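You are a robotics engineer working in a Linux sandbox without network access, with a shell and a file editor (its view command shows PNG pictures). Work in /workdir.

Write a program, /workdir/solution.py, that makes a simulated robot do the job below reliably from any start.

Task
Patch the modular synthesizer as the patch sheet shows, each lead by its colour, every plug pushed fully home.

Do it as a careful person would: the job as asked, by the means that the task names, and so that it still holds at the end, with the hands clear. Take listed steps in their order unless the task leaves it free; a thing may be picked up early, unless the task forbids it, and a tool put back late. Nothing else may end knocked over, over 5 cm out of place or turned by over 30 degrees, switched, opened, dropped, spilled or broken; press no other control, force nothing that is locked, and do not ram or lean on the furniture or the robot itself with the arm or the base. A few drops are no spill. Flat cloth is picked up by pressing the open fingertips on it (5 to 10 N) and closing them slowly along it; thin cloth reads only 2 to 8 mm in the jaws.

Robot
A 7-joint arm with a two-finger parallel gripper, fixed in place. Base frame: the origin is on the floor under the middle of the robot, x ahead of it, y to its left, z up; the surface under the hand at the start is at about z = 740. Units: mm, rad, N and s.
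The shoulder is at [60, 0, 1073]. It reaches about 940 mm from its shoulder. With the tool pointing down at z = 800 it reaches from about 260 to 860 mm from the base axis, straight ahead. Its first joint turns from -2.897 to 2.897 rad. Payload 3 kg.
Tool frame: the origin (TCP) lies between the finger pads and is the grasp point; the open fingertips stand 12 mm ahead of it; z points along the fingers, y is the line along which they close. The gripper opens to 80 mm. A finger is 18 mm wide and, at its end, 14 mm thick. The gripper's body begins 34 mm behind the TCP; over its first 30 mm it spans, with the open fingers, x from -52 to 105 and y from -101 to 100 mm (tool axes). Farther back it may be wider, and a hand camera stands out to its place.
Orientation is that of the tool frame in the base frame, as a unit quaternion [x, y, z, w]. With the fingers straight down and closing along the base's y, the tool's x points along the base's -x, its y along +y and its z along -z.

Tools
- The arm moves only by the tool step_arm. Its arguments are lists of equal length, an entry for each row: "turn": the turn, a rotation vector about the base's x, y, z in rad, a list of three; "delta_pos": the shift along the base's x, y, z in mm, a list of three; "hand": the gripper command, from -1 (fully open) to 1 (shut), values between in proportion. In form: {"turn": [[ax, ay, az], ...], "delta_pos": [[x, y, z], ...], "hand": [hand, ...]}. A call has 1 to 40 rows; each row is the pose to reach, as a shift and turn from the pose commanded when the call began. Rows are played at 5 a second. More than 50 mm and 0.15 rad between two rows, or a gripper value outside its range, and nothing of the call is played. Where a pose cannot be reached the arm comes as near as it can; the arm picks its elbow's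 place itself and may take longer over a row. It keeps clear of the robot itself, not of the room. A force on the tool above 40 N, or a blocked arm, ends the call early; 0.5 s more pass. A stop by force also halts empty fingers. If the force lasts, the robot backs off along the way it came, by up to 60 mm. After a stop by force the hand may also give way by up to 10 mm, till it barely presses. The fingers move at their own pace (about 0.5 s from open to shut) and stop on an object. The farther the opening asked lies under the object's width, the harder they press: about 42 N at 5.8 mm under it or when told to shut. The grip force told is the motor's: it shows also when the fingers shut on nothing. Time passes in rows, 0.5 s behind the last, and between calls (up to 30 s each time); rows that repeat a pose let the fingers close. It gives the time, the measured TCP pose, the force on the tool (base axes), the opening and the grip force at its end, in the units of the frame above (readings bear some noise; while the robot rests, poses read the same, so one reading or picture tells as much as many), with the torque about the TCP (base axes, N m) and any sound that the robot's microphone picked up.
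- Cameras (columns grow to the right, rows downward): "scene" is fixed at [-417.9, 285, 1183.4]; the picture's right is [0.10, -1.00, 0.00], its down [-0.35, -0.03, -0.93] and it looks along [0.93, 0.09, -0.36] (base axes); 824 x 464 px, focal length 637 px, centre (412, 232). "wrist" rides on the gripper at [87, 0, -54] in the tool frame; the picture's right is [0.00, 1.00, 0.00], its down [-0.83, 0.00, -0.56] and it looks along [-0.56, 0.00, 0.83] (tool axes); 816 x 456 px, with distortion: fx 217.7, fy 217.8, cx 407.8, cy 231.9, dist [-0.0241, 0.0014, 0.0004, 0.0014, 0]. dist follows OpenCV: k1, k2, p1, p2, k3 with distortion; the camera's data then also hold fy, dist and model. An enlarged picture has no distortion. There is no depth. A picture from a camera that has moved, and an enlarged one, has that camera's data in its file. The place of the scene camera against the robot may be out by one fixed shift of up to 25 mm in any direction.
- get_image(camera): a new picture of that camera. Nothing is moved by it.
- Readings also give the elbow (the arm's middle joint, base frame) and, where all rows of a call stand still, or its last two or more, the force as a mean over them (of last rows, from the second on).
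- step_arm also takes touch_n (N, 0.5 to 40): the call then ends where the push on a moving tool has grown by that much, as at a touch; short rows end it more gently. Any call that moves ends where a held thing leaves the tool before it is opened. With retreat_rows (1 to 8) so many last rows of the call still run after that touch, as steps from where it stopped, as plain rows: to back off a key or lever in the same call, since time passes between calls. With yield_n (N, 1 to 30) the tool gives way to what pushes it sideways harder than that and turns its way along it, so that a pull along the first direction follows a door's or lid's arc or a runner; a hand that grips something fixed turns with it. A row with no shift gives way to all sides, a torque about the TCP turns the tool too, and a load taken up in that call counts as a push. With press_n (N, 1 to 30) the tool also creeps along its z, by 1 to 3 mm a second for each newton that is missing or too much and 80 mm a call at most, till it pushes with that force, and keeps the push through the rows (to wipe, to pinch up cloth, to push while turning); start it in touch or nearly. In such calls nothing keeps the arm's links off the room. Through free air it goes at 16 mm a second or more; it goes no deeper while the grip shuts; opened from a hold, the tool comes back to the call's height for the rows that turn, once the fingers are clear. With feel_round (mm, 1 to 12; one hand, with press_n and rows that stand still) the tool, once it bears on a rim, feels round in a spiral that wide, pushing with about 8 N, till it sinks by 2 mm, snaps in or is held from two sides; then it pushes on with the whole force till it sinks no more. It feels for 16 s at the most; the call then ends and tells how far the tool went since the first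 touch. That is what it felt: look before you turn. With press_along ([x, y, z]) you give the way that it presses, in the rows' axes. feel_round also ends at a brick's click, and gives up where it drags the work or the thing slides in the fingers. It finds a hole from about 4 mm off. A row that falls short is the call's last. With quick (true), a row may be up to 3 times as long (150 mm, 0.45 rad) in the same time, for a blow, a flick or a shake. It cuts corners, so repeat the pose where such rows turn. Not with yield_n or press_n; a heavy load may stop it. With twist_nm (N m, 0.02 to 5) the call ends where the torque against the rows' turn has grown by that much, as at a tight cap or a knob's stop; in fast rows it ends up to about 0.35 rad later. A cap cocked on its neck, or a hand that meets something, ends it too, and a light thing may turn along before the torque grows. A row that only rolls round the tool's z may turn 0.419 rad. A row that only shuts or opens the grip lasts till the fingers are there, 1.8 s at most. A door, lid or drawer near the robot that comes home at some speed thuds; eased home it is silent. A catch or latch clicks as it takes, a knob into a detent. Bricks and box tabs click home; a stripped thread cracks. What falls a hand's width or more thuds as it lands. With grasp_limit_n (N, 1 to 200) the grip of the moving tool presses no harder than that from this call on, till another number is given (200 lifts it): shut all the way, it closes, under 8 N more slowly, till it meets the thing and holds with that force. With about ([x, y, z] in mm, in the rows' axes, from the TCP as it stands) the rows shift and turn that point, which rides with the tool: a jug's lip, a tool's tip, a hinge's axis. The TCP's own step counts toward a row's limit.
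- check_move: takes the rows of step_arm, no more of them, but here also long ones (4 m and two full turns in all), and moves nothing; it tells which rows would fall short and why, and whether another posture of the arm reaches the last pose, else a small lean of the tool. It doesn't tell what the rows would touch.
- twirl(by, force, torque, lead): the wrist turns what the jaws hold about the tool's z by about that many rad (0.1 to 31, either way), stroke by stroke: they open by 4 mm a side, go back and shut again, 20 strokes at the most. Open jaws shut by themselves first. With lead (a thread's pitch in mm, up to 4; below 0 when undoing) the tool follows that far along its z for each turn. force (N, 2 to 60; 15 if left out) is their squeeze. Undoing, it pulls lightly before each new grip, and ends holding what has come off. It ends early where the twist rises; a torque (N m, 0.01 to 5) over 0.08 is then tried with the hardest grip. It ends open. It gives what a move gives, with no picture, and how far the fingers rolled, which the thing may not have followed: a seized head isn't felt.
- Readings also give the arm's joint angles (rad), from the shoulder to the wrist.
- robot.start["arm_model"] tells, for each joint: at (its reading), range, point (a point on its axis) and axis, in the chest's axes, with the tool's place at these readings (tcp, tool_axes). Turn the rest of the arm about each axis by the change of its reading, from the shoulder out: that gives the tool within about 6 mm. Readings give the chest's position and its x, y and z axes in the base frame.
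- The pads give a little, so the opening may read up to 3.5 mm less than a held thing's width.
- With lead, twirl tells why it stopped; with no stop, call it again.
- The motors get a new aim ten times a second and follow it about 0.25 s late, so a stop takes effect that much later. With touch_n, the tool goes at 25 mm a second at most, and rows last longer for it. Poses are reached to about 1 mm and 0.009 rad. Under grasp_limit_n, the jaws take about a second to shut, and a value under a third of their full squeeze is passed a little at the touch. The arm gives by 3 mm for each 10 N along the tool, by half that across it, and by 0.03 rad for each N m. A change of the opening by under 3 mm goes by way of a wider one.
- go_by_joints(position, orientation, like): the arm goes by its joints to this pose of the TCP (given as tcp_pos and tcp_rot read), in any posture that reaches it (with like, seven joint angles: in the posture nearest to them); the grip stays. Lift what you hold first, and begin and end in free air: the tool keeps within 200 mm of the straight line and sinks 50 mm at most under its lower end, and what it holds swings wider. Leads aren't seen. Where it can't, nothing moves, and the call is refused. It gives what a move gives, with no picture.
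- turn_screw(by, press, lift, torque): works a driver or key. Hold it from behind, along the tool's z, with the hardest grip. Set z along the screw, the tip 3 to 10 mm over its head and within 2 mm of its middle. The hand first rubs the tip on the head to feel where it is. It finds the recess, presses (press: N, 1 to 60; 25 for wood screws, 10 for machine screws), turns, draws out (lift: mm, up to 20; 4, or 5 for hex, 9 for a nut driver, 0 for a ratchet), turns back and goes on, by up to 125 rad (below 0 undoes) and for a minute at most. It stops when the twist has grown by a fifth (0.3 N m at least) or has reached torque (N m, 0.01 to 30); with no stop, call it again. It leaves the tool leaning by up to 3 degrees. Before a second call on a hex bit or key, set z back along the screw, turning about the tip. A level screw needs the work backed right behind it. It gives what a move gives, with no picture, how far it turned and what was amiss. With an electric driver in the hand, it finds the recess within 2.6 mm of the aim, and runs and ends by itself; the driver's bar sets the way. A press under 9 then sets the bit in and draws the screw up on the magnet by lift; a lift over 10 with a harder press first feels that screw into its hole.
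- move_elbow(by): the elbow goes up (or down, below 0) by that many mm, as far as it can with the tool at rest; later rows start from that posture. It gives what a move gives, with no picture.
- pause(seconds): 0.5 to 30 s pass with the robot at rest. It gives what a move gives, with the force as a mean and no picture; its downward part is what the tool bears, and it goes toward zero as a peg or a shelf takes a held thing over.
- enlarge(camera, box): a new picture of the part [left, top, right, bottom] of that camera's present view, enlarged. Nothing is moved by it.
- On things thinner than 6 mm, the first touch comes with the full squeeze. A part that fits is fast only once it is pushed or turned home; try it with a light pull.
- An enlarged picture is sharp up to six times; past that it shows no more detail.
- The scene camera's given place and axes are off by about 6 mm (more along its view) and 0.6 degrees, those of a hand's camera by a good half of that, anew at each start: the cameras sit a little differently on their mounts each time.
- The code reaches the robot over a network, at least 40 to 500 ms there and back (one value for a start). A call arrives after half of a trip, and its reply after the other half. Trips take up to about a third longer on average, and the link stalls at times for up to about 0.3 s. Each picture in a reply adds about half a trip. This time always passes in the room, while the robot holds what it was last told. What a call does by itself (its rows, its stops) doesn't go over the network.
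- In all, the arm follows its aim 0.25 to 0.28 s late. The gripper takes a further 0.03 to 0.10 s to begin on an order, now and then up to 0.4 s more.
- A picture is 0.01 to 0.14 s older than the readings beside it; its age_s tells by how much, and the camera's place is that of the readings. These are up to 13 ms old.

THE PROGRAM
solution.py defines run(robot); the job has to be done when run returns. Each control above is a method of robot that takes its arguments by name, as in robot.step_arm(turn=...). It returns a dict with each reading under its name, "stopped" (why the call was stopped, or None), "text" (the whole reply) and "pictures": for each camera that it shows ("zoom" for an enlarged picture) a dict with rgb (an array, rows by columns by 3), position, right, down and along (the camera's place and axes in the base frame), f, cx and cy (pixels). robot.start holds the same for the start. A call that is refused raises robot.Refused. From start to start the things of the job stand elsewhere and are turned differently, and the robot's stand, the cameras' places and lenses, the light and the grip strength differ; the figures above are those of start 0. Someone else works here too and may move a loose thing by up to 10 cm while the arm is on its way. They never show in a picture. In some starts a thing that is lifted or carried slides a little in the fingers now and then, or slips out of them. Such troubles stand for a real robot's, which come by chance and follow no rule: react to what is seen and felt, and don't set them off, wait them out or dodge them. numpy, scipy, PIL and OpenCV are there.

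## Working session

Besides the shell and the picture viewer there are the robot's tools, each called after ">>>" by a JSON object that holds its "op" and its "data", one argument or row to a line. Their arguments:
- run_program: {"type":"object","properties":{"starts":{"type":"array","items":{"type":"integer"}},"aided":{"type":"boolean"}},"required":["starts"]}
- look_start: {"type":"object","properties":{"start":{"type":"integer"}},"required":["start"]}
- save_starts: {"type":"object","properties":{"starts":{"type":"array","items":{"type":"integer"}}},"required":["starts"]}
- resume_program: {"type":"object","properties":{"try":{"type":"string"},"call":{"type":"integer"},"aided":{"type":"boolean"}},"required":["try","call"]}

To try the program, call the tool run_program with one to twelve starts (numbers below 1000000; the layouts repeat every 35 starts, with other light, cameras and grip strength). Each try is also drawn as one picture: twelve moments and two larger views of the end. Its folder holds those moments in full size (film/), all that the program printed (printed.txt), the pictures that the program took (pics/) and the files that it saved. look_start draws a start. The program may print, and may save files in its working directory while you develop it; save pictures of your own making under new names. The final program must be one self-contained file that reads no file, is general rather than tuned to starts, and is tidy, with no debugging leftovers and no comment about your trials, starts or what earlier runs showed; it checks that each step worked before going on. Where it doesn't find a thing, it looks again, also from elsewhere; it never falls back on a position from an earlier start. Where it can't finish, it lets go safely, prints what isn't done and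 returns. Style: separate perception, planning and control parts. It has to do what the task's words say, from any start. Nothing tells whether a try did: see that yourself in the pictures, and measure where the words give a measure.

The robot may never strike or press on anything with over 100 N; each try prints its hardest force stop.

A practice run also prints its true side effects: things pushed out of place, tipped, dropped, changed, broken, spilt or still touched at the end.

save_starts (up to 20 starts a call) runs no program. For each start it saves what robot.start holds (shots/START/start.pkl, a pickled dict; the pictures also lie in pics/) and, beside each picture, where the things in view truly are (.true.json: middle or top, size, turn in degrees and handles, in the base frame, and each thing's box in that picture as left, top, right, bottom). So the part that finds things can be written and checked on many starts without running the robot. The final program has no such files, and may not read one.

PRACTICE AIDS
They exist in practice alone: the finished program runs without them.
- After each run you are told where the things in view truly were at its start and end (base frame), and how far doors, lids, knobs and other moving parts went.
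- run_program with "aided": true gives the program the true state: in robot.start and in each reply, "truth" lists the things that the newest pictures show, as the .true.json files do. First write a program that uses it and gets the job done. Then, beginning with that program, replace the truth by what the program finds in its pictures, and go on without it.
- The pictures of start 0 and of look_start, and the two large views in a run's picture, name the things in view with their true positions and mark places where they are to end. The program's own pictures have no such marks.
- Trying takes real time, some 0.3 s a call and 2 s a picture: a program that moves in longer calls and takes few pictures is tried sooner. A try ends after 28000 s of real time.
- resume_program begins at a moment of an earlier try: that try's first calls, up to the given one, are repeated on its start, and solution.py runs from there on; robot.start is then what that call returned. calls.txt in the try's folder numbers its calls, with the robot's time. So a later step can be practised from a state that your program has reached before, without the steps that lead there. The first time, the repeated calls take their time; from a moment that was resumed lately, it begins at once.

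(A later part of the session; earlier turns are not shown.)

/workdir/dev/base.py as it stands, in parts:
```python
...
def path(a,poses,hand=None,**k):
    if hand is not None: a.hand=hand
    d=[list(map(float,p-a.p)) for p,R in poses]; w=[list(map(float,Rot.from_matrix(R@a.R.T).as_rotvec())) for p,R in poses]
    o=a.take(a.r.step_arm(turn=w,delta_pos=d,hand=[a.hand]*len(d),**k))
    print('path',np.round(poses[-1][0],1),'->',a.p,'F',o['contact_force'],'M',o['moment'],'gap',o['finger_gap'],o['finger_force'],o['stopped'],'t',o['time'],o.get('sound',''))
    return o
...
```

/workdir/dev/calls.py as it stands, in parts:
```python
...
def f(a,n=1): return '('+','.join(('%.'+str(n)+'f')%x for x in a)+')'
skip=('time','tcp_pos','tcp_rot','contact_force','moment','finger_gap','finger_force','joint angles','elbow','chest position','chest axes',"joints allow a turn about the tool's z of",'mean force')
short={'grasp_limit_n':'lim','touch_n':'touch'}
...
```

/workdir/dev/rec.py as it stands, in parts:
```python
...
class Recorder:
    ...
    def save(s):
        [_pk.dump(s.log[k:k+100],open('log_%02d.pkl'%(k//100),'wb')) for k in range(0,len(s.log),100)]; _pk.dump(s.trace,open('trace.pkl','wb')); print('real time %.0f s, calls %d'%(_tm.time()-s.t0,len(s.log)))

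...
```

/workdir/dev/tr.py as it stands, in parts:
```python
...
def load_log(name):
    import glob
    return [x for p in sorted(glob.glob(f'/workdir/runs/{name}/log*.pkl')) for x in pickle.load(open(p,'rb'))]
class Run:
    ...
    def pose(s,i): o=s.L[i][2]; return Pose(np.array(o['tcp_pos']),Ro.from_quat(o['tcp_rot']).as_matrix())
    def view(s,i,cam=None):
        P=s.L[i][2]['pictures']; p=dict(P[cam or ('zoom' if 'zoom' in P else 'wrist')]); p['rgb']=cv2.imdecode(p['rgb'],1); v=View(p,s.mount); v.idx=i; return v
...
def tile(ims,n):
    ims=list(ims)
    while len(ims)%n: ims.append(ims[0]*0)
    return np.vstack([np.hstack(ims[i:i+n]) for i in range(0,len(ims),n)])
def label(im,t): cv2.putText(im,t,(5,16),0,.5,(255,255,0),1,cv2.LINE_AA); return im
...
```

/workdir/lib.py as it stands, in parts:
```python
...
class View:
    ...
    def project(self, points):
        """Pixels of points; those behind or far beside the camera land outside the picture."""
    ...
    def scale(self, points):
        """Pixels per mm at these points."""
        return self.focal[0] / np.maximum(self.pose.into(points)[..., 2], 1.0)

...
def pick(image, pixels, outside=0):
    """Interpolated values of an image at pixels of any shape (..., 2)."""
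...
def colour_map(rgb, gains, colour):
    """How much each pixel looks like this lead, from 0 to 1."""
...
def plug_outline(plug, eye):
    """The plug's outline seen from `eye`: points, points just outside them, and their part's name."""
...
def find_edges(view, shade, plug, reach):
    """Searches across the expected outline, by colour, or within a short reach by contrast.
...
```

>>> {"op": "run_program", "data": {
  "starts": [33,28],
  "aided": true
}}

```text
start 33: the program ran to its end; ended at 1275 s after 526 calls; force stops 0; side effects: none; picture: runs/024_start33/film.png
truly, at the start (base frame, mm): blue patch lead middle [364.0, 487.0, 742.0]; blue patch plug middle [266.0, 430.0, 745.0], turned -48.0 degrees; blue patch plug middle [296.0, 396.0, 745.0], turned -48.0 degrees; red patch lead middle [521.0, 472.0, 742.0]; red patch plug middle [408.0, 459.0, 745.0], turned -72.0 degrees; red patch plug middle [423.0, 416.0, 745.0], turned -72.0 degrees; green patch lead middle [471.0, 180.0, 742.0]; green patch plug middle [327.0, 311.0, 745.0], turned -136.0 degrees; green patch plug middle [614.0, 49.0, 745.0], turned -136.0 degrees; orange patch lead middle [871.0, 193.0, 761.0]; orange patch plug middle [824.0, 135.0, 745.0], turned -25.0 degrees; orange patch plug middle [865.0, 111.0, 745.0], turned -29.0 degrees; purple patch lead middle [809.0, 130.0, 744.0]; purple patch plug middle [733.0, 47.0, 745.0], turned -31.0 degrees; purple patch plug middle [772.0, 23.0, 745.0], turned -31.0 degrees; address label middle [320.0, 600.0, 815.0], turned -45.0 degrees
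truly, at the end (base frame, mm): blue patch lead middle [508.0, 410.0, 817.0]; blue patch plug middle [582.0, 358.0, 803.0], turned 9.0 degrees; blue patch plug middle [533.0, 402.0, 803.0], turned 57.0 degrees; red patch lead middle [550.0, 348.0, 830.0]; red patch plug middle [545.0, 316.0, 803.0], turned 157.0 degrees; red patch plug middle [631.0, 314.0, 803.0], turned 58.0 degrees; green patch lead middle [563.0, 315.0, 820.0]; green patch plug middle [539.0, 358.0, 803.0], turned 177.0 degrees; green patch plug middle [681.0, 271.0, 803.0], turned 149.0 degrees; orange patch lead middle [632.0, 232.0, 839.0]; orange patch plug middle [594.0, 272.0, 803.0], turned -60.0 degrees; orange patch plug middle [730.0, 227.0, 803.0], turned -128.0 degrees; purple patch lead middle [715.0, 156.0, 826.0]; purple patch plug middle [644.0, 229.0, 803.0], turned 93.0 degrees; purple patch plug middle [738.0, 184.0, 804.0], turned 86.0 degrees; modular synthesizer middle [636.0, 294.0, 768.0], turned -41.0 degrees
                                                                                                                                                                                                                                                                                                                                                                                                                                                                                                                                                                                                                                                                                                                                                                                                                                                                                                                                                                                                                                                                                                                                                                                                                                                                                                                                                                                                                                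                                                                                                                                                                                                                                                                                                                                                                                                                                                                                                                                                                                                                                                                                                                                                                                                                                                                                                                                                                                                                                                                                                                                                
RESULT 10 t 1275.1

start 28: the program ran to its end; ended at 1035 s after 424 calls; force stops 1, the hardest at 40 N; side effects: none; picture: runs/024_start28/film.png
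truly, at the start (base frame, mm): blue patch lead middle [171.0, 451.0, 742.0]; blue patch plug middle [106.0, 355.0, 745.0], turned -14.0 degrees; blue patch plug middle [151.0, 344.0, 745.0], turned -14.0 degrees; red patch lead middle [376.0, 465.0, 742.0]; red patch plug middle [264.0, 452.0, 745.0], turned -71.0 degrees; red patch plug middle [279.0, 408.0, 745.0], turned -71.0 degrees; green patch lead middle [395.0, 74.0, 742.0]; green patch plug middle [251.0, 204.0, 745.0], turned -135.0 degrees; green patch plug middle [538.0, -57.0, 745.0], turned -135.0 degrees; orange patch lead middle [695.0, 138.0, 742.0]; orange patch plug middle [653.0, 50.0, 745.0], turned -44.0 degrees; purple patch lead middle [808.0, 89.0, 742.0]; purple patch plug middle [703.0, 45.0, 745.0], turned -56.0 degrees; purple patch plug middle [729.0, 7.0, 745.0], turned -56.0 degrees; address label middle [143.0, 564.0, 815.0], turned -45.0 degrees; modular synthesizer middle [443.0, 223.0, 768.0], turned -53.0 degrees
truly, at the end (base frame, mm): blue patch lead middle [420.0, 366.0, 814.0]; blue patch plug middle [402.0, 297.0, 803.0], turned -89.0 degrees; blue patch plug middle [363.0, 349.0, 803.0], turned -21.0 degrees; red patch lead middle [399.0, 297.0, 826.0]; red patch plug middle [358.0, 263.0, 803.0], turned 162.0 degrees; red patch plug middle [442.0, 244.0, 803.0], turned 47.0 degrees; green patch lead middle [471.0, 261.0, 830.0]; green patch plug middle [482.0, 192.0, 803.0], turned -6.0 degrees; green patch plug middle [361.0, 305.0, 803.0], turned -106.0 degrees; orange patch lead middle [482.0, 148.0, 825.0]; orange patch plug middle [398.0, 210.0, 803.0], turned -77.0 degrees; orange patch plug middle [522.0, 139.0, 803.0], turned -134.0 degrees; purple patch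 lead middle [513.0, 172.0, 854.0]; purple patch plug middle [521.0, 95.0, 803.0], turned -45.0 degrees; purple patch plug middle [438.0, 158.0, 803.0], turned -164.0 degrees; modular synthesizer middle [443.0, 223.0, 768.0], turned -53.0 degrees
                                                                                                                                                                                                                                                                                                                                                                                                                                                                                                                                                                                                                                                                                                                                                                                                                                                                                                                                                                                                                                                                                                                                                                                                                                                                                                                                                                                                                                                                                                                                                                                                                                                                                                                                                                                                                                                                                                                                                                                                                                                                                                                                                                                                                                         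                                                                                                                                                                                                                                                                                                                                       
RESULT 10 t 1034.6
```

```bash
cd /workdir; cat > dev/p.sh <<'EOF'
#!/bin/bash
grep -v '^ *$' /workdir/runs/$1/printed.txt | cut -c1-${2:-150}
EOF
chmod +x dev/p.sh; dev/p.sh 024_start33
```

```text
#19 t18 calibrate -> [[637.1,293.6,790.8] [4.5,-4.7,7.4,0.,0.,-0.] 0.03]
#25 t33 look_for_plugs blue -> [[P[-324.5,-175.7,-46.5][-0.12,-0.99,0.0]s0.83 P[-370.1,-170.5,-46.6][-0.12,-0.99,0.0]s0.77] []]
#25 t33 plan_grasp -> G(c0.0,o22,roll0,pitch0,P[37.5,0.,6.5][1.0,0,-0.0])
#25 t33 plan_grasp -> G(c0.0,o22,roll0,pitch0,P[37.5,0.,6.6][1.0,0,-0.0])
#27 t38 plan_grasp -> G(c0.0,o22,roll0,pitch0,P[37.5,0.,6.6][1.0,0,-0.0])
#31 t44 close_on blue -> None | held P[37.5,0.,8.2][1.0,0,-0.0] gap 9.7 F [-0.3,-0.5,0.6]
#38 t68 stand_upright 0 -> None | held P[3.5,-2.,42.2][0.09,0,1.0] gap 9.4 F [0.2,-1.,-0.4]
#43 t79 line_up blue 0 -> [-152.8,12.6,40.9] | held P[2.5,-1.,40.6][0,0,1.0]s0.75 gap 9.4 F [-0.1,0.1,-0.7]
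#45 t83 find_hole -> True | held P[2.5,-1.,40.6][0,0,1.0]s0.75 gap 9.4 F [-1.9,-2.,8.3]
#59 t106 look_for_plugs blue -> [[P[-283.8,-97.3,-46.6][-0.2,-0.98,0.0]s0.85] []]
#59 t106 plan_grasp -> G(c1.7,o22,roll-7,pitch0,P[35.4,0.,9.6][1.0,0,-0.0])
#61 t111 plan_grasp -> G(c1.7,o22,roll-7,pitch0,P[35.4,0.,9.6][1.0,0,-0.0])
#65 t118 close_on blue -> None | held P[35.4,0.2,11.2][1.0,0,-0.0] gap 9.3 F [0.,-0.6,0.3]
#72 t138 stand_upright 3 -> None | held P[2.1,-1.7,45.1][0.09,0,1.0] gap 9.9 F [0.1,-0.2,0.6]
#77 t151 line_up blue 3 -> [-86.5,12.5,41.] | held P[-0.2,-1.,41.2][-0.07,0,1.0]s0.71 gap 9.9 F [0.2,-0.2,-0.8]
#79 t154 find_hole -> True | held P[-0.2,-1.,41.2][-0.07,0,1.0]s0.71 gap 9.9 F [-2.7,-2.5,7.]
#87 t170 look_for_plugs red -> [[P[-253.5,-73.,-46.6][-0.5,-0.87,0.0]s0.86 P[-292.6,-50.4,-46.6][-0.5,-0.87,0.0]s0.85] []]
#87 t170 plan_grasp -> G(c0.8,o37,roll0,pitch0,P[35.5,0.,6.6][1.0,0,-0.0])
#87 t170 plan_grasp -> G(c0.2,o29,roll3,pitch0,P[35.9,0.,7.6][1.0,0,-0.01])
#89 t176 plan_grasp -> G(c0.2,o29,roll0,pitch0,P[36.4,0.,7.][1.0,0,0.01])
#93 t183 close_on red -> None | held P[36.4,0.,8.5][1.0,0,0.01] gap 9.6 F [-0.2,-0.4,-0.2]
#95 t194 carry -> [581.1,362.8,811.9] | held P[36.4,0.,8.5][1.0,0,0.01] gap 9.6 F [1.3,-0.1,-2.4]
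#97 t196 carry -> [548.1,450.3,781.7] | held P[36.4,0.,8.5][1.0,0,0.01] gap 9.6 F [1.3,-0.2,-1.4]
#98 t214 pull_clear -> None | held P[36.4,0.,8.5][1.0,0,0.01] gap 9.9 F [-0.1,-1.5,-1.]
#105 t236 stand_upright 5 -> None | held P[2.8,-1.7,43.5][0.09,0,1.0] gap 10.0 F [-0.5,-1.,0.1]
#110 t247 line_up red 5 -> [-89.4,-43.6,38.1] | held P[0.3,-1.,38.5][-0.13,0,0.99]s0.67 gap 10.0 F [0.3,-0.8,-0.3]
#112 t251 find_hole -> True | held P[0.3,-1.,38.5][-0.13,0,0.99]s0.67 gap 10.0 F [-4.9,-1.6,7.1]
#126 t275 look_for_plugs red -> [[P[-193.4,45.8,-57.6][-0.11,0.6,-0.79]s0.46] []]
#126 t275 plan_grasp -> None
#132 t286 plan_laying 5 -> P[-296.1,-106.9,-46.5][-0.78,-0.62,0.0]
#137 t296 unplug red 5 -> None | held P[0.,0.,41.][0,0,1.0] gap 10.2 F [0.1,0.8,0.]
#140 t331 lay_out 5 -> None | held P[0.,0.,41.][0,0,1.0] gap 10.2 F [-1.1,-0.5,-0.2]
#145 t334 line_up red 5 -> [-84.,-44.1,41.2] | held P[-0.3,-0.8,40.9][-0.01,0.01,1.0]s0.79 gap 10.2 F [0.8,-0.6,-1.4]
#147 t338 find_hole -> True | held P[-0.3,-0.8,40.9][-0.01,0.01,1.0]s0.79 gap 10.2 F [-5.5,-4.2,8.1]
#155 t355 look_for_plugs red -> [[P[-284.6,-118.3,-46.6][-0.94,0.35,0.0]s0.87] []]
#155 t355 plan_grasp -> G(c0.2,o29,roll0,pitch0,P[36.5,0.,6.6][1.0,0,-0.0])
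#157 t360 plan_grasp -> G(c0.2,o29,roll0,pitch0,P[36.5,0.,6.6][1.0,0,0.0])
#161 t367 close_on red -> None | held P[36.5,0.,8.2][1.0,0,0.0] gap 9.9 F [-0.2,0.1,0.6]
#168 t390 stand_upright 6 -> None | held P[3.3,-1.5,43.1][0.09,0,1.0] gap 9.8 F [-0.1,-1.4,0.2]
#173 t405 line_up red 6 -> [-23.8,12.6,38.4] | held P[1.8,-1.,38.8][-0.11,0,0.99]s0.80 gap 9.8 F [-0.4,-0.4,-0.9]
#175 t409 find_hole -> True | held P[1.8,-1.,38.8][-0.11,0,0.99]s0.80 gap 9.8 F [-5.1,-1.7,8.8]
#183 t426 look_for_plugs green -> [[P[-268.5,-191.1,-46.4][-1.0,0.03,0.01]s0.84] []]
#183 t426 plan_grasp -> G(c0.0,o22,roll0,pitch0,P[37.5,0.,6.4][1.0,0,-0.01])
#185 t429 plan_grasp -> G(c0.0,o22,roll0,pitch0,P[37.5,0.,6.3][1.0,0,-0.02])
#189 t437 close_on green -> None | held P[37.5,0.,7.7][1.0,0,-0.02] gap 9.3 F [0.1,0.6,0.]
#196 t461 stand_upright 1 -> None | held P[3.9,-2.,44.7][0.09,0,1.0] gap 9.8 F [0.1,0.6,0.]
#201 t472 line_up green 1 -> [-117.9,-17.9,41.9] | held P[4.5,-1.,41.5][0.03,0,1.0]s0.80 gap 9.8 F [0.4,0.4,0.]
#205 t479 find_hole -> True | held P[4.5,-1.,41.5][0.03,0,1.0]s0.80 gap 9.8 F [-1.6,-2.1,8.3]
#219 t504 look_for_plugs green -> [[P[-37.9,-112.4,-44.6][1.0,-0.04,0.05]s0.86] []]
#219 t504 plan_grasp -> G(c2.6,o29,roll-9,pitch0,P[33.2,0.,10.5][1.0,0,-0.01])
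#221 t512 plan_grasp -> G(c2.5,o29,roll-9,pitch0,P[33.3,0.,9.8][1.0,0,-0.03])
#225 t519 close_on green -> None | held P[33.3,0.2,11.4][1.0,0,-0.03] gap 9.5 F [-1.,-0.3,-0.6]
#229 t542 overlook -> None | held P[33.3,0.2,11.4][1.0,0,-0.03] gap 9.5 F [0.7,-0.2,0.1]
#235 t560 stand_upright 9 -> None | held P[-5.4,-1.7,52.4][0.09,0,1.0] gap 9.6 F [-1.,-0.3,0.4]
#240 t577 line_up green 9 -> [51.4,12.3,46.3] | held P[-7.8,-1.1,45.4][-0.1,0,0.99]s0.67 gap 9.6 F [0.,-1.2,-0.7]
#244 t584 find_hole -> True | held P[-7.8,-1.1,45.4][-0.1,0,0.99]s0.67 gap 9.6 F [-2.5,-1.5,6.9]
#253 t601 look_for_plugs orange -> [[P[252.9,-19.1,-45.1][0.28,-0.96,0.02]s0.74 P[297.6,-9.4,-46.6][0.22,-0.98,-0.0]s0.66] []]
#253 t601 plan_grasp -> G(c7.1,o44,roll-3,pitch0,P[28.,0.,5.5][1.0,0,-0.08])
#253 t601 plan_grasp -> G(c1.7,o29,roll-3,pitch-10,P[34.6,0.,4.][0.99,0,-0.16])
#255 t606 plan_grasp -> G(c1.7,o29,roll-3,pitch-10,P[34.6,0.,4.][0.99,0,-0.16])
#259 t614 close_on orange -> None | held P[34.8,0.1,5.3][0.99,0,-0.16] gap 9.6 F [1.2,-0.4,-0.3]
#266 t635 stand_upright 12 -> None | held P[8.7,-2.,39.1][0.09,0,1.0] gap 9.9 F [0.1,-0.1,-0.3]
#271 t646 line_up orange 12 -> [114.2,13.5,41.1] | held P[7.4,-1.,40.2][0.15,0,0.99]s0.68 gap 9.9 F [0.,0.4,0.7]
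#273 t650 find_hole -> True | held P[7.4,-1.,40.2][0.15,0,0.99]s0.68 gap 9.9 F [-2.7,-0.1,8.3]
#287 t672 look_for_plugs orange -> [[] []]
#291 t681 look_for_plugs orange -> [[P[232.8,-20.5,-52.2][0.68,-0.52,-0.52]s0.71] []]
#291 t681 plan_grasp -> G(c3.0,o18,roll5,pitch0,P[28.9,0.,24.3][0.86,0,0.52])
#293 t688 plan_grasp -> G(c3.0,o18,roll3,pitch0,P[28.9,0.,24.3][0.86,0,0.52])
#298 t700 close_on orange -> EXC
The orange lead: the jaws did not get hold of the plug.
#301 t704 overlook -> None
#305 t710 look_for_plugs orange -> [[P[239.7,-16.8,-49.8][0.8,-0.5,-0.32]s0.77] []]
#305 t710 plan_grasp -> G(c4.0,o18,roll7,pitch-10,P[35.3,0.,11.7][0.99,0,0.15])
#311 t721 plan_laying 12 -> P[327.,-60.,-46.5][1.0,0,0.0]
#316 t732 unplug orange 12 -> None | held P[0.,0.,41.][0,0,1.0] gap 9.6 F [0.2,0.1,0.1]
#319 t765 lay_out 12 -> None | held P[0.,0.,41.][0,0,1.0] gap 9.6 F [0.1,0.2,0.]
#325 t770 line_up orange 12 -> [116.6,12.3,40.1] | held P[0.,-0.9,39.6][-0.05,0,1.0]s0.65 gap 9.6 F [0.3,0.4,-0.1]
#327 t774 find_hole -> True | held P[0.,-0.9,39.6][-0.05,0,1.0]s0.65 gap 9.6 F [-3.9,-1.1,8.1]
#335 t792 look_for_plugs orange -> [[P[289.5,-16.7,-50.2][0.89,-0.37,-0.26]s0.85] []]
#335 t792 plan_grasp -> G(c0.0,o22,roll-3,pitch0,P[33.2,0.,15.4][0.97,0,0.26])
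#337 t797 plan_grasp -> G(c0.0,o22,roll-3,pitch0,P[33.2,0.,15.4][0.97,0,0.26])
#341 t804 close_on orange -> None | held P[33.2,-0.1,14.2][0.97,0,0.26] gap 9.8 F [0.1,-1.3,1.1]
#348 t826 stand_upright 8 -> None | held P[1.2,-2.2,39.][0.09,0,1.0] gap 10.2 F [-0.5,0.6,0.4]
#357 t862 stand_upright 8 -> None | held P[8.4,-1.,32.][0.09,0,1.0] gap 9.9 F [0.4,-0.5,0.1]
#366 t899 stand_upright 8 -> None | held P[8.1,-1.,31.8][0.09,0,1.0] gap 10.1 F [0.3,0.1,0.7]
The orange lead: no plug of this lead shows between the jaws.
#370 t917 plan_laying 12 -> P[327.,-60.,-46.5][1.0,0,0.0]
#374 t941 put_down -> None
#377 t946 overlook -> None
#381 t952 look_for_plugs orange -> [[P[301.4,-56.2,-47.4][0.96,0.28,-0.07]s0.76] []]
#381 t952 plan_grasp -> G(c0.0,o22,roll0,pitch0,P[36.6,0.,9.][1.0,0,0.07])
The orange lead: the plug is not as it was seen.
#386 t964 overlook -> None
#390 t970 look_for_plugs orange -> [[P[294.,-65.7,-47.7][0.95,0.3,-0.08]s0.80] []]
#390 t970 plan_grasp -> G(c1.1,o22,roll0,pitch0,P[36.4,0.,9.3][1.0,0,0.08])
#392 t976 plan_grasp -> G(c1.2,o22,roll3,pitch0,P[36.7,0.,8.7][1.0,0,0.06])
The orange lead: something is under the hand.
#400 t989 overlook -> None
#404 t995 look_for_plugs orange -> [[P[290.5,-68.4,-49.7][0.97,0.1,-0.23]s0.92] []]
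#404 t995 plan_grasp -> G(c2.2,o22,roll3,pitch0,P[33.9,0.,14.3][0.97,0,0.23])
#406 t1002 plan_grasp -> G(c2.2,o22,roll3,pitch0,P[33.8,0.,14.4][0.97,0,0.23])
#410 t1009 close_on orange -> None | held P[33.8,0.,13.5][0.97,0,0.23] gap 10.3 F [0.1,-0.1,-1.1]
#417 t1032 stand_upright 8 -> None | held P[0.9,-2.,39.][0.09,0,1.0] gap 10.2 F [0.1,-0.6,-0.3]
#422 t1048 line_up orange 8 -> [-13.4,-46.1,34.2] | held P[-0.5,-1.3,34.2][-0.16,0,0.99]s0.71 gap 10.2 F [0.1,0.6,-0.7]
#426 t1055 find_hole -> True | held P[-0.5,-1.3,34.2][-0.16,0,0.99]s0.71 gap 10.2 F [-2.,-1.2,6.8]
#434 t1071 look_for_plugs purple -> [[P[221.4,-144.,-46.6][0.05,-1.0,-0.0]s0.48] []]
#434 t1071 plan_grasp -> G(c3.7,o18,roll-3,pitch12,P[25.8,0.,15.1][0.98,0,0.21])
#437 t1080 look_for_plugs purple -> EXC
The purple lead: the arm was stopped: a pose is out of reach.
#440 t1086 overlook -> None
#444 t1091 look_for_plugs purple -> [[P[261.9,-137.3,-46.6][0.46,-0.89,-0.0]s0.48 P[220.3,-143.5,-46.6][0.05,-1.0,-0.0]s0.48] []]
#444 t1091 plan_grasp -> G(c1.8,o37,roll0,pitch12,P[25.,0.,13.7][0.98,0,0.21])
#444 t1091 plan_grasp -> G(c3.9,o18,roll-3,pitch12,P[25.8,0.,15.][0.98,0,0.21])
#446 t1098 plan_grasp -> G(c1.8,o37,roll0,pitch12,P[25.,0.,13.7][0.98,0,0.21])
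#450 t1107 close_on purple -> None | held P[24.7,0.,15.][0.98,0,0.21] gap 9.8 F [0.1,0.5,-1.3]
#457 t1128 stand_upright 13 -> None | held P[-0.5,-1.7,32.3][0.09,0,1.0] gap 9.7 F [-0.2,-0.1,-0.1]
#462 t1138 line_up purple 13 -> EXC | held P[0.6,-1.2,30.8][0.41,0.01,0.91]s0.44 gap 9.7 F [0.3,0.3,-0.4]
#465 t1148 stand_upright 13 -> None | held P[-2.5,-1.4,30.2][0.14,-0.01,0.99]s0.56 gap 9.7 F [-0.6,0.7,-0.2]
#474 t1170 stand_upright 13 -> None | held P[-5.5,-1.2,29.4][0.09,0,1.0] gap 10.4 F [0.1,-0.8,-0.7]
#479 t1181 line_up purple 13 -> [143.,-18.6,28.8] | held P[-1.7,-1.8,29.2][0.16,-0.02,0.99]s0.69 gap 10.4 F [-0.7,0.1,0.1]
#481 t1185 find_hole -> True | held P[-1.7,-1.8,29.2][0.16,-0.02,0.99]s0.69 gap 10.4 F [-4.5,-0.2,8.4]
#495 t1208 look_for_plugs purple -> [[P[235.5,-131.8,-46.6][0.11,-0.99,0.0]s0.42] []]
#495 t1208 plan_grasp -> G(c0.0,o22,roll0,pitch0,P[37.5,0.,6.6][1.0,0,-0.0])
#497 t1211 plan_grasp -> G(c0.0,o22,roll0,pitch0,P[37.5,0.,6.6][1.0,0,-0.0])
#501 t1217 close_on purple -> None | held P[37.5,0.,8.3][1.0,0,-0.0] gap 9.5 F [0.,0.1,-0.1]
#508 t1238 stand_upright 11 -> None | held P[3.5,-1.7,43.5][0.09,0,1.0] gap 9.9 F [0.4,0.2,-0.1]
#513 t1251 line_up purple 11 -> [49.1,-43.2,41.4] | held P[5.6,-1.3,40.6][0.13,0,0.99]s0.69 gap 9.9 F [-0.1,0.7,0.]
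#515 t1255 find_hole -> True | held P[5.6,-1.3,40.6][0.13,0,0.99]s0.69 gap 9.9 F [-1.,-1.1,7.]
#525 t1272 inspect -> {}
The patch is done.
real time 1457 s, calls 527
RESULT 10 t 1275.1
```

```bash
cd /workdir; dev/p.sh 024_start28 | grep -v "plan_grasp -> G(c0\|find_hole -> True" | cut -c1-140; python3 dev/calls.py 024_start28 0-430 | grep -n "40 N\|force" | head
```

```text
#19 t21 calibrate -> [[443.3,222.6,793.8] [-1.,-1.3,-5.9,-0.,-0.,0.] 0.03]
#25 t36 look_for_plugs blue -> [[P[-257.,-179.7,-46.6][0.63,-0.78,0.0]s0.84 P[-292.7,-208.4,-46.5][0.63,-0.78,0.0]s0.84] []]
#31 t50 close_on blue -> None | held P[37.5,0.,5.][1.0,0,-0.01] gap 9.5 F [-1.3,0.2,-0.1]
#38 t74 stand_upright 0 -> None | held P[3.1,-1.,39.][0.09,0,1.0] gap 9.9 F [1.3,-1.,0.]
#43 t85 line_up blue 0 -> [-152.,14.3,36.1] | held P[2.6,-1.,36.4][-0.01,0,1.0]s0.70 gap 9.9 F [0.,0.1,-1.]
#59 t114 look_for_plugs blue -> [[P[-264.5,-125.7,-46.6][-0.22,-0.97,-0.0]s0.85] []]
#65 t126 close_on blue -> None | held P[37.5,0.,5.][1.0,0,-0.0] gap 10.0 F [0.1,0.,-0.7]
#72 t148 stand_upright 3 -> None | held P[3.3,-1.,39.5][0.09,0,1.0] gap 10.0 F [0.,-0.3,-0.6]
#77 t161 line_up blue 3 -> [-83.7,14.8,37.1] | held P[1.3,-1.,37.2][-0.03,0,1.0]s0.91 gap 10.0 F [-0.2,-0.1,-0.1]
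#87 t180 look_for_plugs red -> [[P[-254.8,-43.1,-46.5][-0.32,-0.95,-0.0]s0.94 P[-298.3,-28.5,-46.4][-0.32,-0.95,0.0]s0.92] []]
#87 t180 plan_grasp -> G(c1.5,o22,roll-9,pitch0,P[34.7,0.,10.4][1.0,0,0.0])
#93 t195 close_on red -> None | held P[36.5,0.,4.7][1.0,0,-0.0] gap 9.7 F [0.3,-0.1,-0.3]
#100 t219 stand_upright 5 -> None | held P[3.4,-1.5,39.9][0.09,0,1.0] gap 9.9 F [0.3,-1.1,-1.]
#105 t231 line_up red 5 -> [-84.1,-43.4,39.6] | held P[2.5,-1.1,39.4][0.06,0,1.0]s0.75 gap 9.8 F [-0.2,-0.2,-0.1]
#121 t261 look_for_plugs red -> [[P[-201.7,-55.3,-48.1][-0.2,-0.97,-0.12]s0.78] []]
#121 t261 plan_grasp -> None
#127 t274 plan_laying 5 -> P[-296.1,-106.9,-46.5][-0.78,-0.62,0.0]
#132 t286 unplug red 5 -> None | held P[0.,0.,41.][0,0,1.0] gap 9.8 F [-0.4,-0.4,-1.3]
#135 t321 lay_out 5 -> None | held P[0.,0.,41.][0,0,1.0] gap 9.7 F [0.,0.1,-0.4]
#140 t325 line_up red 5 -> [-83.4,-43.2,42.5] | held P[-0.9,-0.7,42.3][0,0.01,1.0]s0.85 gap 9.7 F [0.3,-0.1,-0.2]
#150 t348 look_for_plugs red -> [[P[-272.,-130.9,-46.][-1.0,-0.08,0.01]s0.87] []]
#156 t361 close_on red -> None | held P[36.5,0.,5.3][1.0,0,-0.0] gap 10.1 F [-1.1,-0.3,-0.2]
#163 t384 stand_upright 6 -> None | held P[2.7,-0.5,39.4][0.09,0,1.0] gap 9.9 F [0.,0.2,-0.8]
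#168 t400 line_up red 6 -> [-17.7,14.5,38.] | held P[3.8,-1.,37.3][0.05,0,1.0]s0.85 gap 9.9 F [0.1,-0.2,0.4]
#179 t420 look_for_plugs green -> [[P[-125.3,-168.8,-46.6][-0.98,-0.18,-0.01]s0.94] []]
#179 t420 plan_grasp -> G(c2.6,o48,roll0,pitch12,P[30.5,0.,15.][0.98,0,0.22])
#183 t427 look_for_plugs green -> [[P[305.3,-88.9,-45.6][0.98,0.18,0.02]s0.71] []]
#189 t442 close_on green -> None | held P[37.5,0.,4.1][1.0,0,-0.03] gap 9.7 F [0.6,1.4,0.1]
#197 t482 stand_upright 1 -> None | held P[3.2,-0.8,40.3][0.09,0,1.0] gap 10.2 F [-0.1,0.,-0.6]
#202 t494 line_up green 1 -> [-116.9,-14.4,37.4] | held P[3.1,-1.,37.][0.04,0,1.0]s0.81 gap 10.2 F [0.,0.,-0.2]
#218 t521 look_for_plugs green -> [[P[-41.3,-173.6,-56.9][0.56,-0.37,-0.74]s0.63] []]
#218 t521 plan_grasp -> G(c1.1,o29,roll-7,pitch21,P[10.1,0.,38.2][0.32,0,0.95])
#220 t528 plan_grasp -> G(c1.6,o29,roll-3,pitch12,P[31.9,0.,15.][0.98,0,0.18])
#224 t537 close_on green -> None | held P[32.3,-0.1,13.3][0.98,0,0.18] gap 9.4 F [1.2,-0.7,1.]
#231 t564 stand_upright 9 -> None | held P[0.7,-1.2,39.6][0.09,0,1.0] gap 9.9 F [0.4,0.1,-0.5]
#236 t581 line_up green 9 -> [48.2,2.9,40.1] | held P[-0.9,-1.1,41.3][0.21,0,0.98]s0.92 gap 9.9 F [0.4,0.5,-1.5]
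#246 t601 look_for_plugs orange -> [[P[223.1,31.9,-46.5][0.15,-0.99,0.0]s0.77 P[268.2,38.9,-46.6][0.15,-0.99,-0.0]s0.76] []]
#246 t601 plan_grasp -> G(c4.0,o29,roll9,pitch0,P[26.,0.,12.][1.0,0,0.04])
#252 t617 close_on orange -> None | held P[35.4,0.,5.5][1.0,0,0.01] gap 9.8 F [-0.3,0.,-0.4]
#259 t640 stand_upright 12 -> None | held P[2.5,-1.,39.1][0.09,0,1.0] gap 9.9 F [0.1,-0.1,-0.3]
#264 t651 line_up orange 12 -> [114.9,13.3,36.4] | held P[2.7,-1.,36.3][0.05,0,1.0]s0.68 gap 9.9 F [0.4,0.3,-0.9]
#282 t683 look_for_plugs orange -> [[] []]
#286 t689 look_for_plugs orange -> [[] []]
#290 t700 look_for_plugs orange -> [[] []]
#296 t711 plan_laying 12 -> P[327.,0.,-46.5][1.0,0,0.0]
#301 t722 unplug orange 12 -> None | held P[0.,0.,41.][0,0,1.0] gap 10.0 F [0.,-0.2,-0.9]
#304 t756 lay_out 12 -> None | held P[0.,0.,41.][0,0,1.0] gap 9.9 F [0.3,0.6,0.8]
#309 t760 line_up orange 12 -> [115.3,12.5,40.] | held P[2.,-1.,39.7][0.04,0,1.0]s0.66 gap 9.9 F [0.3,-0.6,-0.1]
#319 t784 look_for_plugs orange -> [[P[368.2,8.4,-46.8][0.95,0.3,-0.02]s0.87] []]
#325 t796 close_on orange -> None | held P[37.3,0.,5.4][1.0,0,0.02] gap 10.0 F [0.,0.2,-0.1]
#332 t821 stand_upright 8 -> None | held P[3.3,-1.3,38.2][0.09,0,1.0] gap 10.0 F [-0.2,-0.2,-0.9]
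#337 t838 line_up orange 8 -> [-17.,-39.8,35.2] | held P[5.1,-1.,34.8][0.04,0,1.0]s0.78 gap 10.0 F [0.1,-0.5,-0.1]
#347 t858 look_for_plugs purple -> [[P[297.6,74.7,-46.2][-0.09,-1.0,0.01]s0.65 P[344.1,72.4,-46.5][-0.04,-1.0,0.0]s0.47] []]
#353 t871 close_on purple -> None | held P[37.5,0.,4.8][1.0,0,0.0] gap 9.7 F [-0.1,-0.7,-1.2]
#360 t898 stand_upright 13 -> None | held P[3.1,-1.,39.3][0.09,0,1.0] gap 9.9 F [-1.2,-0.9,0.3]
#365 t908 line_up purple 13 -> [148.3,-15.9,38.4] | held P[3.,-1.,38.1][0.09,0,1.0]s0.76 gap 9.9 F [0.2,-0.2,-0.8]
#381 t937 look_for_plugs purple -> [[P[262.3,26.2,-50.3][0.76,-0.39,-0.53]s0.74] []]
#387 t950 close_on purple -> None | held P[28.4,-0.,25.2][0.84,0,0.54] gap 9.3 F [0.7,0.6,-0.5]
#394 t973 stand_upright 11 -> None | held P[0.6,-1.1,39.6][0.09,0,1.0] gap 9.7 F [0.3,0.8,-0.4]
#399 t987 line_up purple 11 -> [44.,-40.5,42.1] | held P[0.3,-1.2,41.6][0.13,-0.01,0.99]s0.75 gap 9.7 F [0.9,0.,0.3]
#407 t1006 inspect -> EXC
The purple lead: the arm was stopped: a pose is out of reach.
#413 t1016 overlook -> None
#423 t1031 inspect -> {}
The patch is done.
real time 1094 s, calls 425
RESULT 10 t 1034.6
30:29 t46 r11 d(0,0,-21) h0.45 touch=2.5 -> (-280.4,-150.6,-41.3) y-51 z(-0,0) F(0,0,2) g21.5/0 stopped in row 11: the force on th |b(11.3,0.2,7.5)t90 z745
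64:63 t123 r11 d(0,0,-21) h0.45 touch=2.5 -> (-255.8,-88.8,-41.5) y-102 z(0,0) F(0,-0,1) g21.9/0 stopped in row 11: the force on th |b(12.8,0.7,6.3)t90 z746
92:91 t192 r11 d(0,0,-21) h0.28 touch=2.5 -> (-285.9,6.4,-41.4) y-124 z(0,-0) F(0,-0,-0) g28.9/0 stopped in row 11: the force on th |r(11.7,-1.5,7.4)t90 z745
155:154 t357 r11 d(0,0,-21) h0.28 touch=2.5 -> (-236.1,-126.2,-41.2) y-160 z(0,-0) F(1,0,0) g28.8/0 stops so far: 1, the hardest at 40 stopped in row 11: the force on th |r(11.8,1.4,6.6)t90 z746
188:187 t439 r11 d(0,0,-21) h0.45 touch=2.5 -> (269.1,-97.3,-41.3) y11 z(0,-0) F(1,-0,1) g21.8/0 stops so far: 1, the hardest at 40 stopped in row 11: the force on th |g(11.4,-1.5,7.5)t90 z745
223:222 t533 r11 d(0,0,-21) h0.28 touch=2.5 -> (-63.3,-158.3,-38.6) y-51 z(10,-8) F(1,-1,2) g28.6/0 stops so far: 1, the hardest at 40 stopped in row 11: the force on th |g(6.0,-1.5,10.8)t90 z746
251:250 t613 r11 d(0,0,-21) h0.07 touch=2.5 -> (265.1,72.6,-41.1) y-111 z(-0,-0) F(-0,0,0) g36.8/0 stops so far: 1, the hardest at 40 stopped in row 10: the force on th |o(9.6,-2.8,7.8)t90 z745
324:323 t793 r11 d(0,0,-21) h0.45 touch=2.5 -> (333.3,-3.7,-41.4) y18 z(0,-0) F(-0,-0,1) g21.6/0 stops so far: 1, the hardest at 40 stopped in row 11: the force on th |o(11.6,-0.9,6.5)t90 z746
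352:351 t868 r11 d(0,0,-21) h0.45 touch=2.5 -> (301.4,111.0,-41.7) y-96 z(0,-0) F(-0,-1,1) g21.9/0 stops so far: 1, the hardest at 40 stopped in row 11: the force on th |p(11.5,0.4,6.1)t90 z746
```

```bash
cd /workdir; sed -i "s/,'mean force')/,'mean force','force stops so far','stops so far')/" dev/calls.py; python3 - <<'EOF'
import sys; sys.path.insert(0,'dev')
from tr import *
L=load_log('024_start28')
for i,(n,k,o,dt) in enumerate(L):
    if 'stops so far' in o.get('text',''): print(i,o['text']); break
EOF
python3 dev/calls.py 024_start28 139-147 400-412 | cut -c1-200;  python3 dev/calls.py 024_start33 435-438 | cut -c1-200
```

```text
154 time: 357.3
tcp_pos: [200.1, 334.4, 752.6]
tcp_rot: [0.285, 0.959, -0.001, 0.0]
contact_force: [0.7, -0.3, 0.4]
moment: [0.05, 0.02, -0.01]
finger_gap: 28.8
finger_force: 0.1
joint angles: [1.164, 0.347, 0.003, 2.775, -0.026, 0.021, 1.772]
elbow: [132.7, 168.3, 1343.0]
joints allow a turn about the tool's z of: [1.222, -6.283]
chest position: [-0.1, -0.1, 1073.0]
chest axes: [[1.0, 0.0, 0.0001], [0.0, 1.0, 0.0001], [-0.0001, -0.0001, 1.0]]
stops so far: 1, the hardest at 40 N
stopped in row 11: the force on the tool passed its limit at 40 N (the readings are from after the stop); the commanded pose is now the measured one
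139 enlarge
140 enlarge
141 t328 r4 d(-2,1,-10) h1.00  -> (-82.9,-42.2,45.7) y30 z(-0,1) F(-0,0,0) g9.7/38  |r(0.4,0.3,18.5)t1 z821
142 t330 r6 d(-0,-1,-17) h1.00 touch=12.0 -> (-83.8,-43.7,32.4) y30 z(0,0) F(1,-4,9) g9.8/39  |r(0.0,0.1,19.2)t0 z807
143 t331 r9 d(0,0,-17) h1.00 touch=10.8 -> (-83.9,-43.7,28.1) y30 z(-0,1) F(-1,-0,0) g9.8/39 heard: snap stopped in row 6:  |r(0.1,0.2,18.9)t0 z803
144 t332 r1 d(-0,1,-3) h1.00  -> (-84.0,-43.5,28.0) y30 z(-0,1) F(3,-4,11) g9.8/39  |r(0.1,0.3,18.8)t1 z803
145 t334 r1 d(0,0,0) h0.50  -> (-84.0,-43.5,28.0) y30 z(-0,1) F(0,-1,0) g19.9/0  |r(0.1,0.3,18.8)t1 z803
146 t340 r9 d(30,17,100) h0.50 touch=5.0 -> (-53.5,-25.4,125.9) y30 z(-0,1) F(0,-0,-1) g19.9/0  
147 t346 r25 d(-167,-84,24) h0.45  -> (-220.2,-110.6,149.9) y-141 z(0,-0) F(-0,-1,0) g22.1/0  

400 t990 r4 d(-0,-1,-9) h1.00  -> (43.1,-41.8,45.9) y150 z(6,-4) F(-0,0,-0) g9.7/39  |p(-1.9,0.3,18.1)t0 z822
401 t992 r6 d(1,1,-17) h1.00 touch=12.0 -> (44.3,-40.8,31.4) y150 z(6,-4) F(0,-4,9) g9.8/39  |p(-2.3,-0.2,18.7)t2 z807
402 t993 r9 d(0,0,-17) h1.00 touch=11.3 -> (44.5,-41.1,27.1) y150 z(6,-4) F(1,1,-0) g9.8/39 heard: snap stopped in row 5:  |p(-2.1,-0.0,18.3)t2 z803
403 t994 r1 d(-0,-1,-3) h1.00  -> (44.4,-41.2,27.1) y150 z(6,-4) F(2,-0,7) g9.8/39  |p(-2.1,0.0,18.3)t2 z803
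404 t996 r1 d(0,0,0) h0.50  -> (44.4,-41.3,27.1) y150 z(7,-3) F(0,0,1) g19.9/0  |p(-2.0,0.1,18.3)t1 z803
405 t1001 r9 d(-30,18,100) h0.50 touch=5.0 -> (13.6,-23.8,124.3) y150 z(7,-3) F(-0,-0,-0) g20.0/0  
406 t1002 move_elbow by=150.0 -> (14.2,-24.7,124.2) y150 z(7,-3) F(0,0,-1) g20.0/0 out of reach, approached as far as 
407 t1006 r18 d(-104,-87,40) h0.45  -> (-72.2,-94.9,163.2) y-111 z(1,-1) F(0,0,-0) g21.9/0 out of reach, approached as far as 
408 t1007 r1 d(0,0,0) h0.50  -> (-72.2,-94.8,163.1) y-111 z(1,-1) F(-1,-1,0) g19.7/0  
409 t1008 move_elbow by=150.0 -> (-72.2,-94.8,163.1) y-111 z(1,-1) F(-0,0,-0) g19.7/0 out of reach, approached as far as 
410 t1009 r4 d(0,0,161) h0.50  -> (-72.2,-94.8,163.1) y-111 z(1,-1) F(0,-0,1) g19.7/0 out of reach, approached as far as 
411 t1014 go_by_joints position=[ 363.   426.2 1117.7] orientation=[0. 1. 0. 0.] like=[ 0.9 -0.1  0.   2.2  0.   1.   1. ] -> (-210.4,59.6,323.9) y-127 z(-0,-0) F(-1,0,-0) g19.7/0  
412 t1016 r10 d(120,-130,-124) h0.50  -> (-90.6,-71.0,200.0) y-90 z(-0,-0) F(1,-0,-1) g19.7/0  

435 t1079 r22 d(-603,241,0) h0.45  -> (-301.8,161.3,149.2) y-179 z(-0,-0) F(-0,-1,-1) g21.4/0  
436 enlarge
437 t1080 r7 d(-0,110,0) h0.45  -> (-301.9,197.2,149.2) y-179 z(-0,-0) F(0,0,-0) g21.4/0 out of reach, approached as far as 
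438 t1082 r1 d(0,0,0) h0.50  -> (-302.0,197.1,149.3) y-179 z(-0,-0) F(1,-1,-0) g20.0/0  
```

```bash
cd /workdir; cat dev/t_show.py | head -40; python3 - <<'EOF'
import sys; sys.path.insert(0,'dev')
from tr import *
r=Run('024_start33')
ims=[]
for i in (432,434,493,495):
    v=r.view(i); sh=colour_map(v.rgb,r.gains,'purple')
    ims+= [label(cv2.resize(v.rgb,None,fx=.6,fy=.6),str(i)), cv2.resize(np.dstack([(sh*255).astype(np.uint8)]*3),None,fx=.6,fy=.6)]
save('v/a.png',tile(ims,2)); print(r.gains)
EOF
```

```text
import sys; sys.path.insert(0,'/workdir/dev')
from tr import *
ims=[]
for a in sys.argv[1:]:
    n,idx=a.split(':'); r=Run(n)
    for i in idx.split(','):
        v=r.view(int(i)); ims.append(label(cv2.resize(v.rgb.copy(),(816,456)),f'{n} {i}'))
save('v/x.png',tile(ims,2))
[0.90421456 1.00212314 1.11583924]
```

View /workdir/v/a.png

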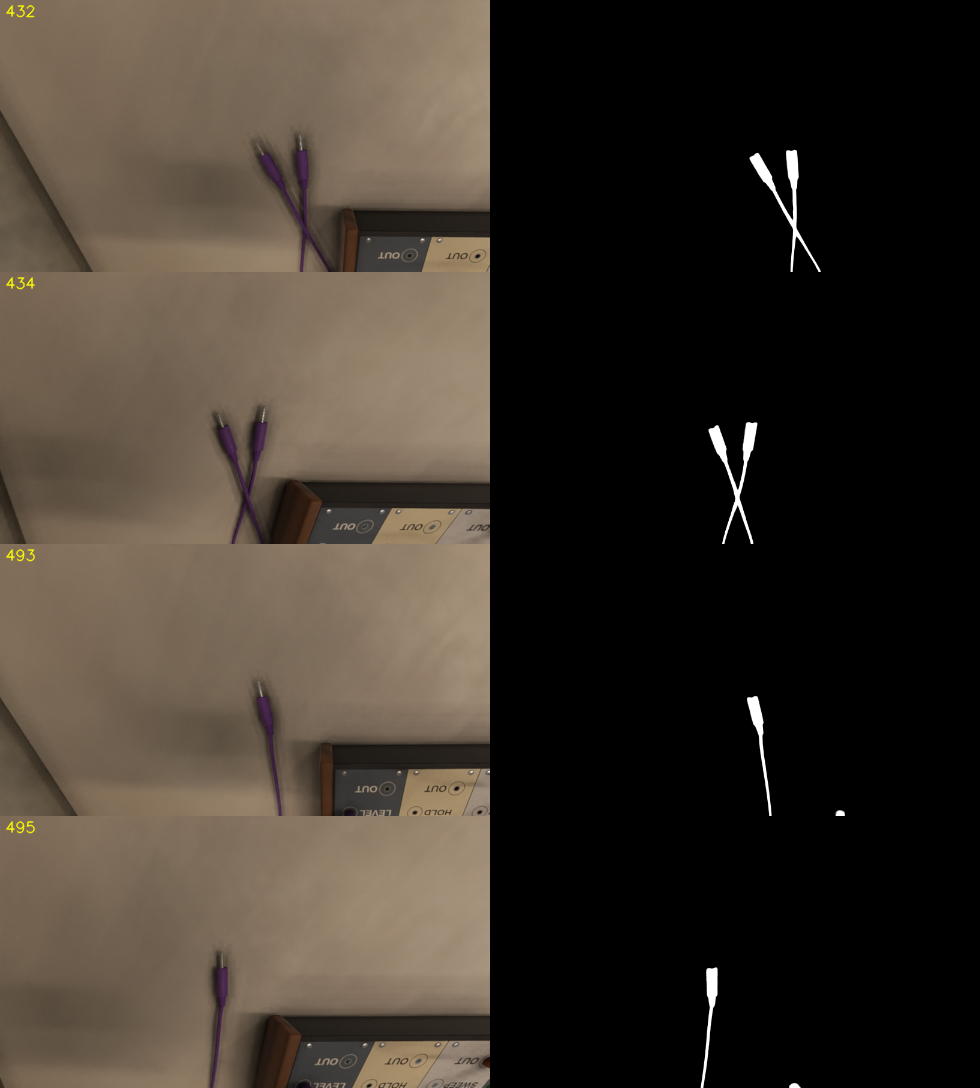

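```bash
cd /workdir; cat > dev/t_sup.py <<'EOF'
from tr import *
r=Run('024_start33')
t=[t for t in r.T if t['name']=='look_for_plugs' and t['n1']==496][0]; plug=t['res'][0][0]
ims=[]
for i in (493,495):
    v=r.view(i); sh=colour_map(v.rgb,r.gains,'purple')
    px,nm,cl=find_edges(v,sh,plug,0.4); pts,_,parts=plug_outline(plug,v.pose.p); exp=v.project(pts)
    sc=float(v.scale(plug.middle)); print('scale',sc)
    miss=((px-exp)*nm).sum(1)/sc
    for p in ('barrel','tail','pin','front','back','crease'):
        m=parts==p; print(p,m.sum(),cl[m].sum(),np.round(miss[m&cl],1)[::3])
    c=v.project(plug.middle).astype(int); K=6
    im=cv2.resize(v.rgb[c[1]-60:c[1]+60,c[0]-40:c[0]+40],None,fx=K,fy=K,interpolation=cv2.INTER_NEAREST)
    for e,ok in zip(exp,cl): cv2.circle(im,tuple(((e-c+[40.5,60.5])*K).astype(int).tolist()),2,(0,255,0) if ok else (255,0,0),-1)
    ims.append(im)
    k=12; print(pick(v.rgb.astype(np.float32),exp[k]+np.outer(np.arange(-5,6),nm[k])).round().astype(int).tolist())
save('v/a.png',tile(ims,2))
print([x for x in r.L[495][2]['truth'] if 'purple patch plug' in x['name']], plug.middle)
EOF
python3 dev/t_sup.py
```

```text
scale 1.716237235981679
barrel 48 22 [-0.2 -0.2  0.1  0.1  0.1  0.1  0.1  0.1]
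tail 8 4 [0.2 0.1]
pin 12 12 [-1.  -0.8 -0.5 -0.5]
front 10 7 [ 0.  -0.8  0.1]
back 4 1 [-0.3]
crease 0 0 []
[[61, 33, 63], [59, 32, 60], [57, 31, 56], [54, 31, 52], [51, 33, 47], [48, 35, 40], [46, 36, 34], [48, 40, 34], [53, 45, 36], [60, 51, 41], [68, 58, 48]]
scale 1.7443102492504075
barrel 48 24 [-0.1 -0.1 -0.1 -0.1 -0.1 -0.2 -0.2 -0.1]
tail 8 8 [-0.5 -0.5 -0.1]
pin 12 12 [-0.8 -0.2 -0.7 -0.7]
front 10 5 [0.1 0.1]
back 4 3 [-0.2]
crease 0 0 []
[[56, 30, 56], [53, 28, 52], [49, 26, 47], [44, 24, 41], [40, 25, 36], [39, 28, 32], [39, 30, 29], [38, 31, 27], [41, 34, 28], [47, 39, 32], [53, 45, 37]]
[{'name': 'purple patch plug', 'centre': [739.0, 60.0, 746.0], 'size': [11.0, 11.0, 50.0], 'yaw': 145.0, 'tilt': 90, 'foot_top_z': [738.0, 753.0]}, {'name': 'purple patch plug', 'centre': [738.0, 183.0, 804.0], 'size': [11.0, 11.0, 50.0], 'yaw': 86.0, 'tilt': 1, 'foot_top_z': [779.0, 829.0]}] [740.9527859   61.05381791 744.2406022 ]
```

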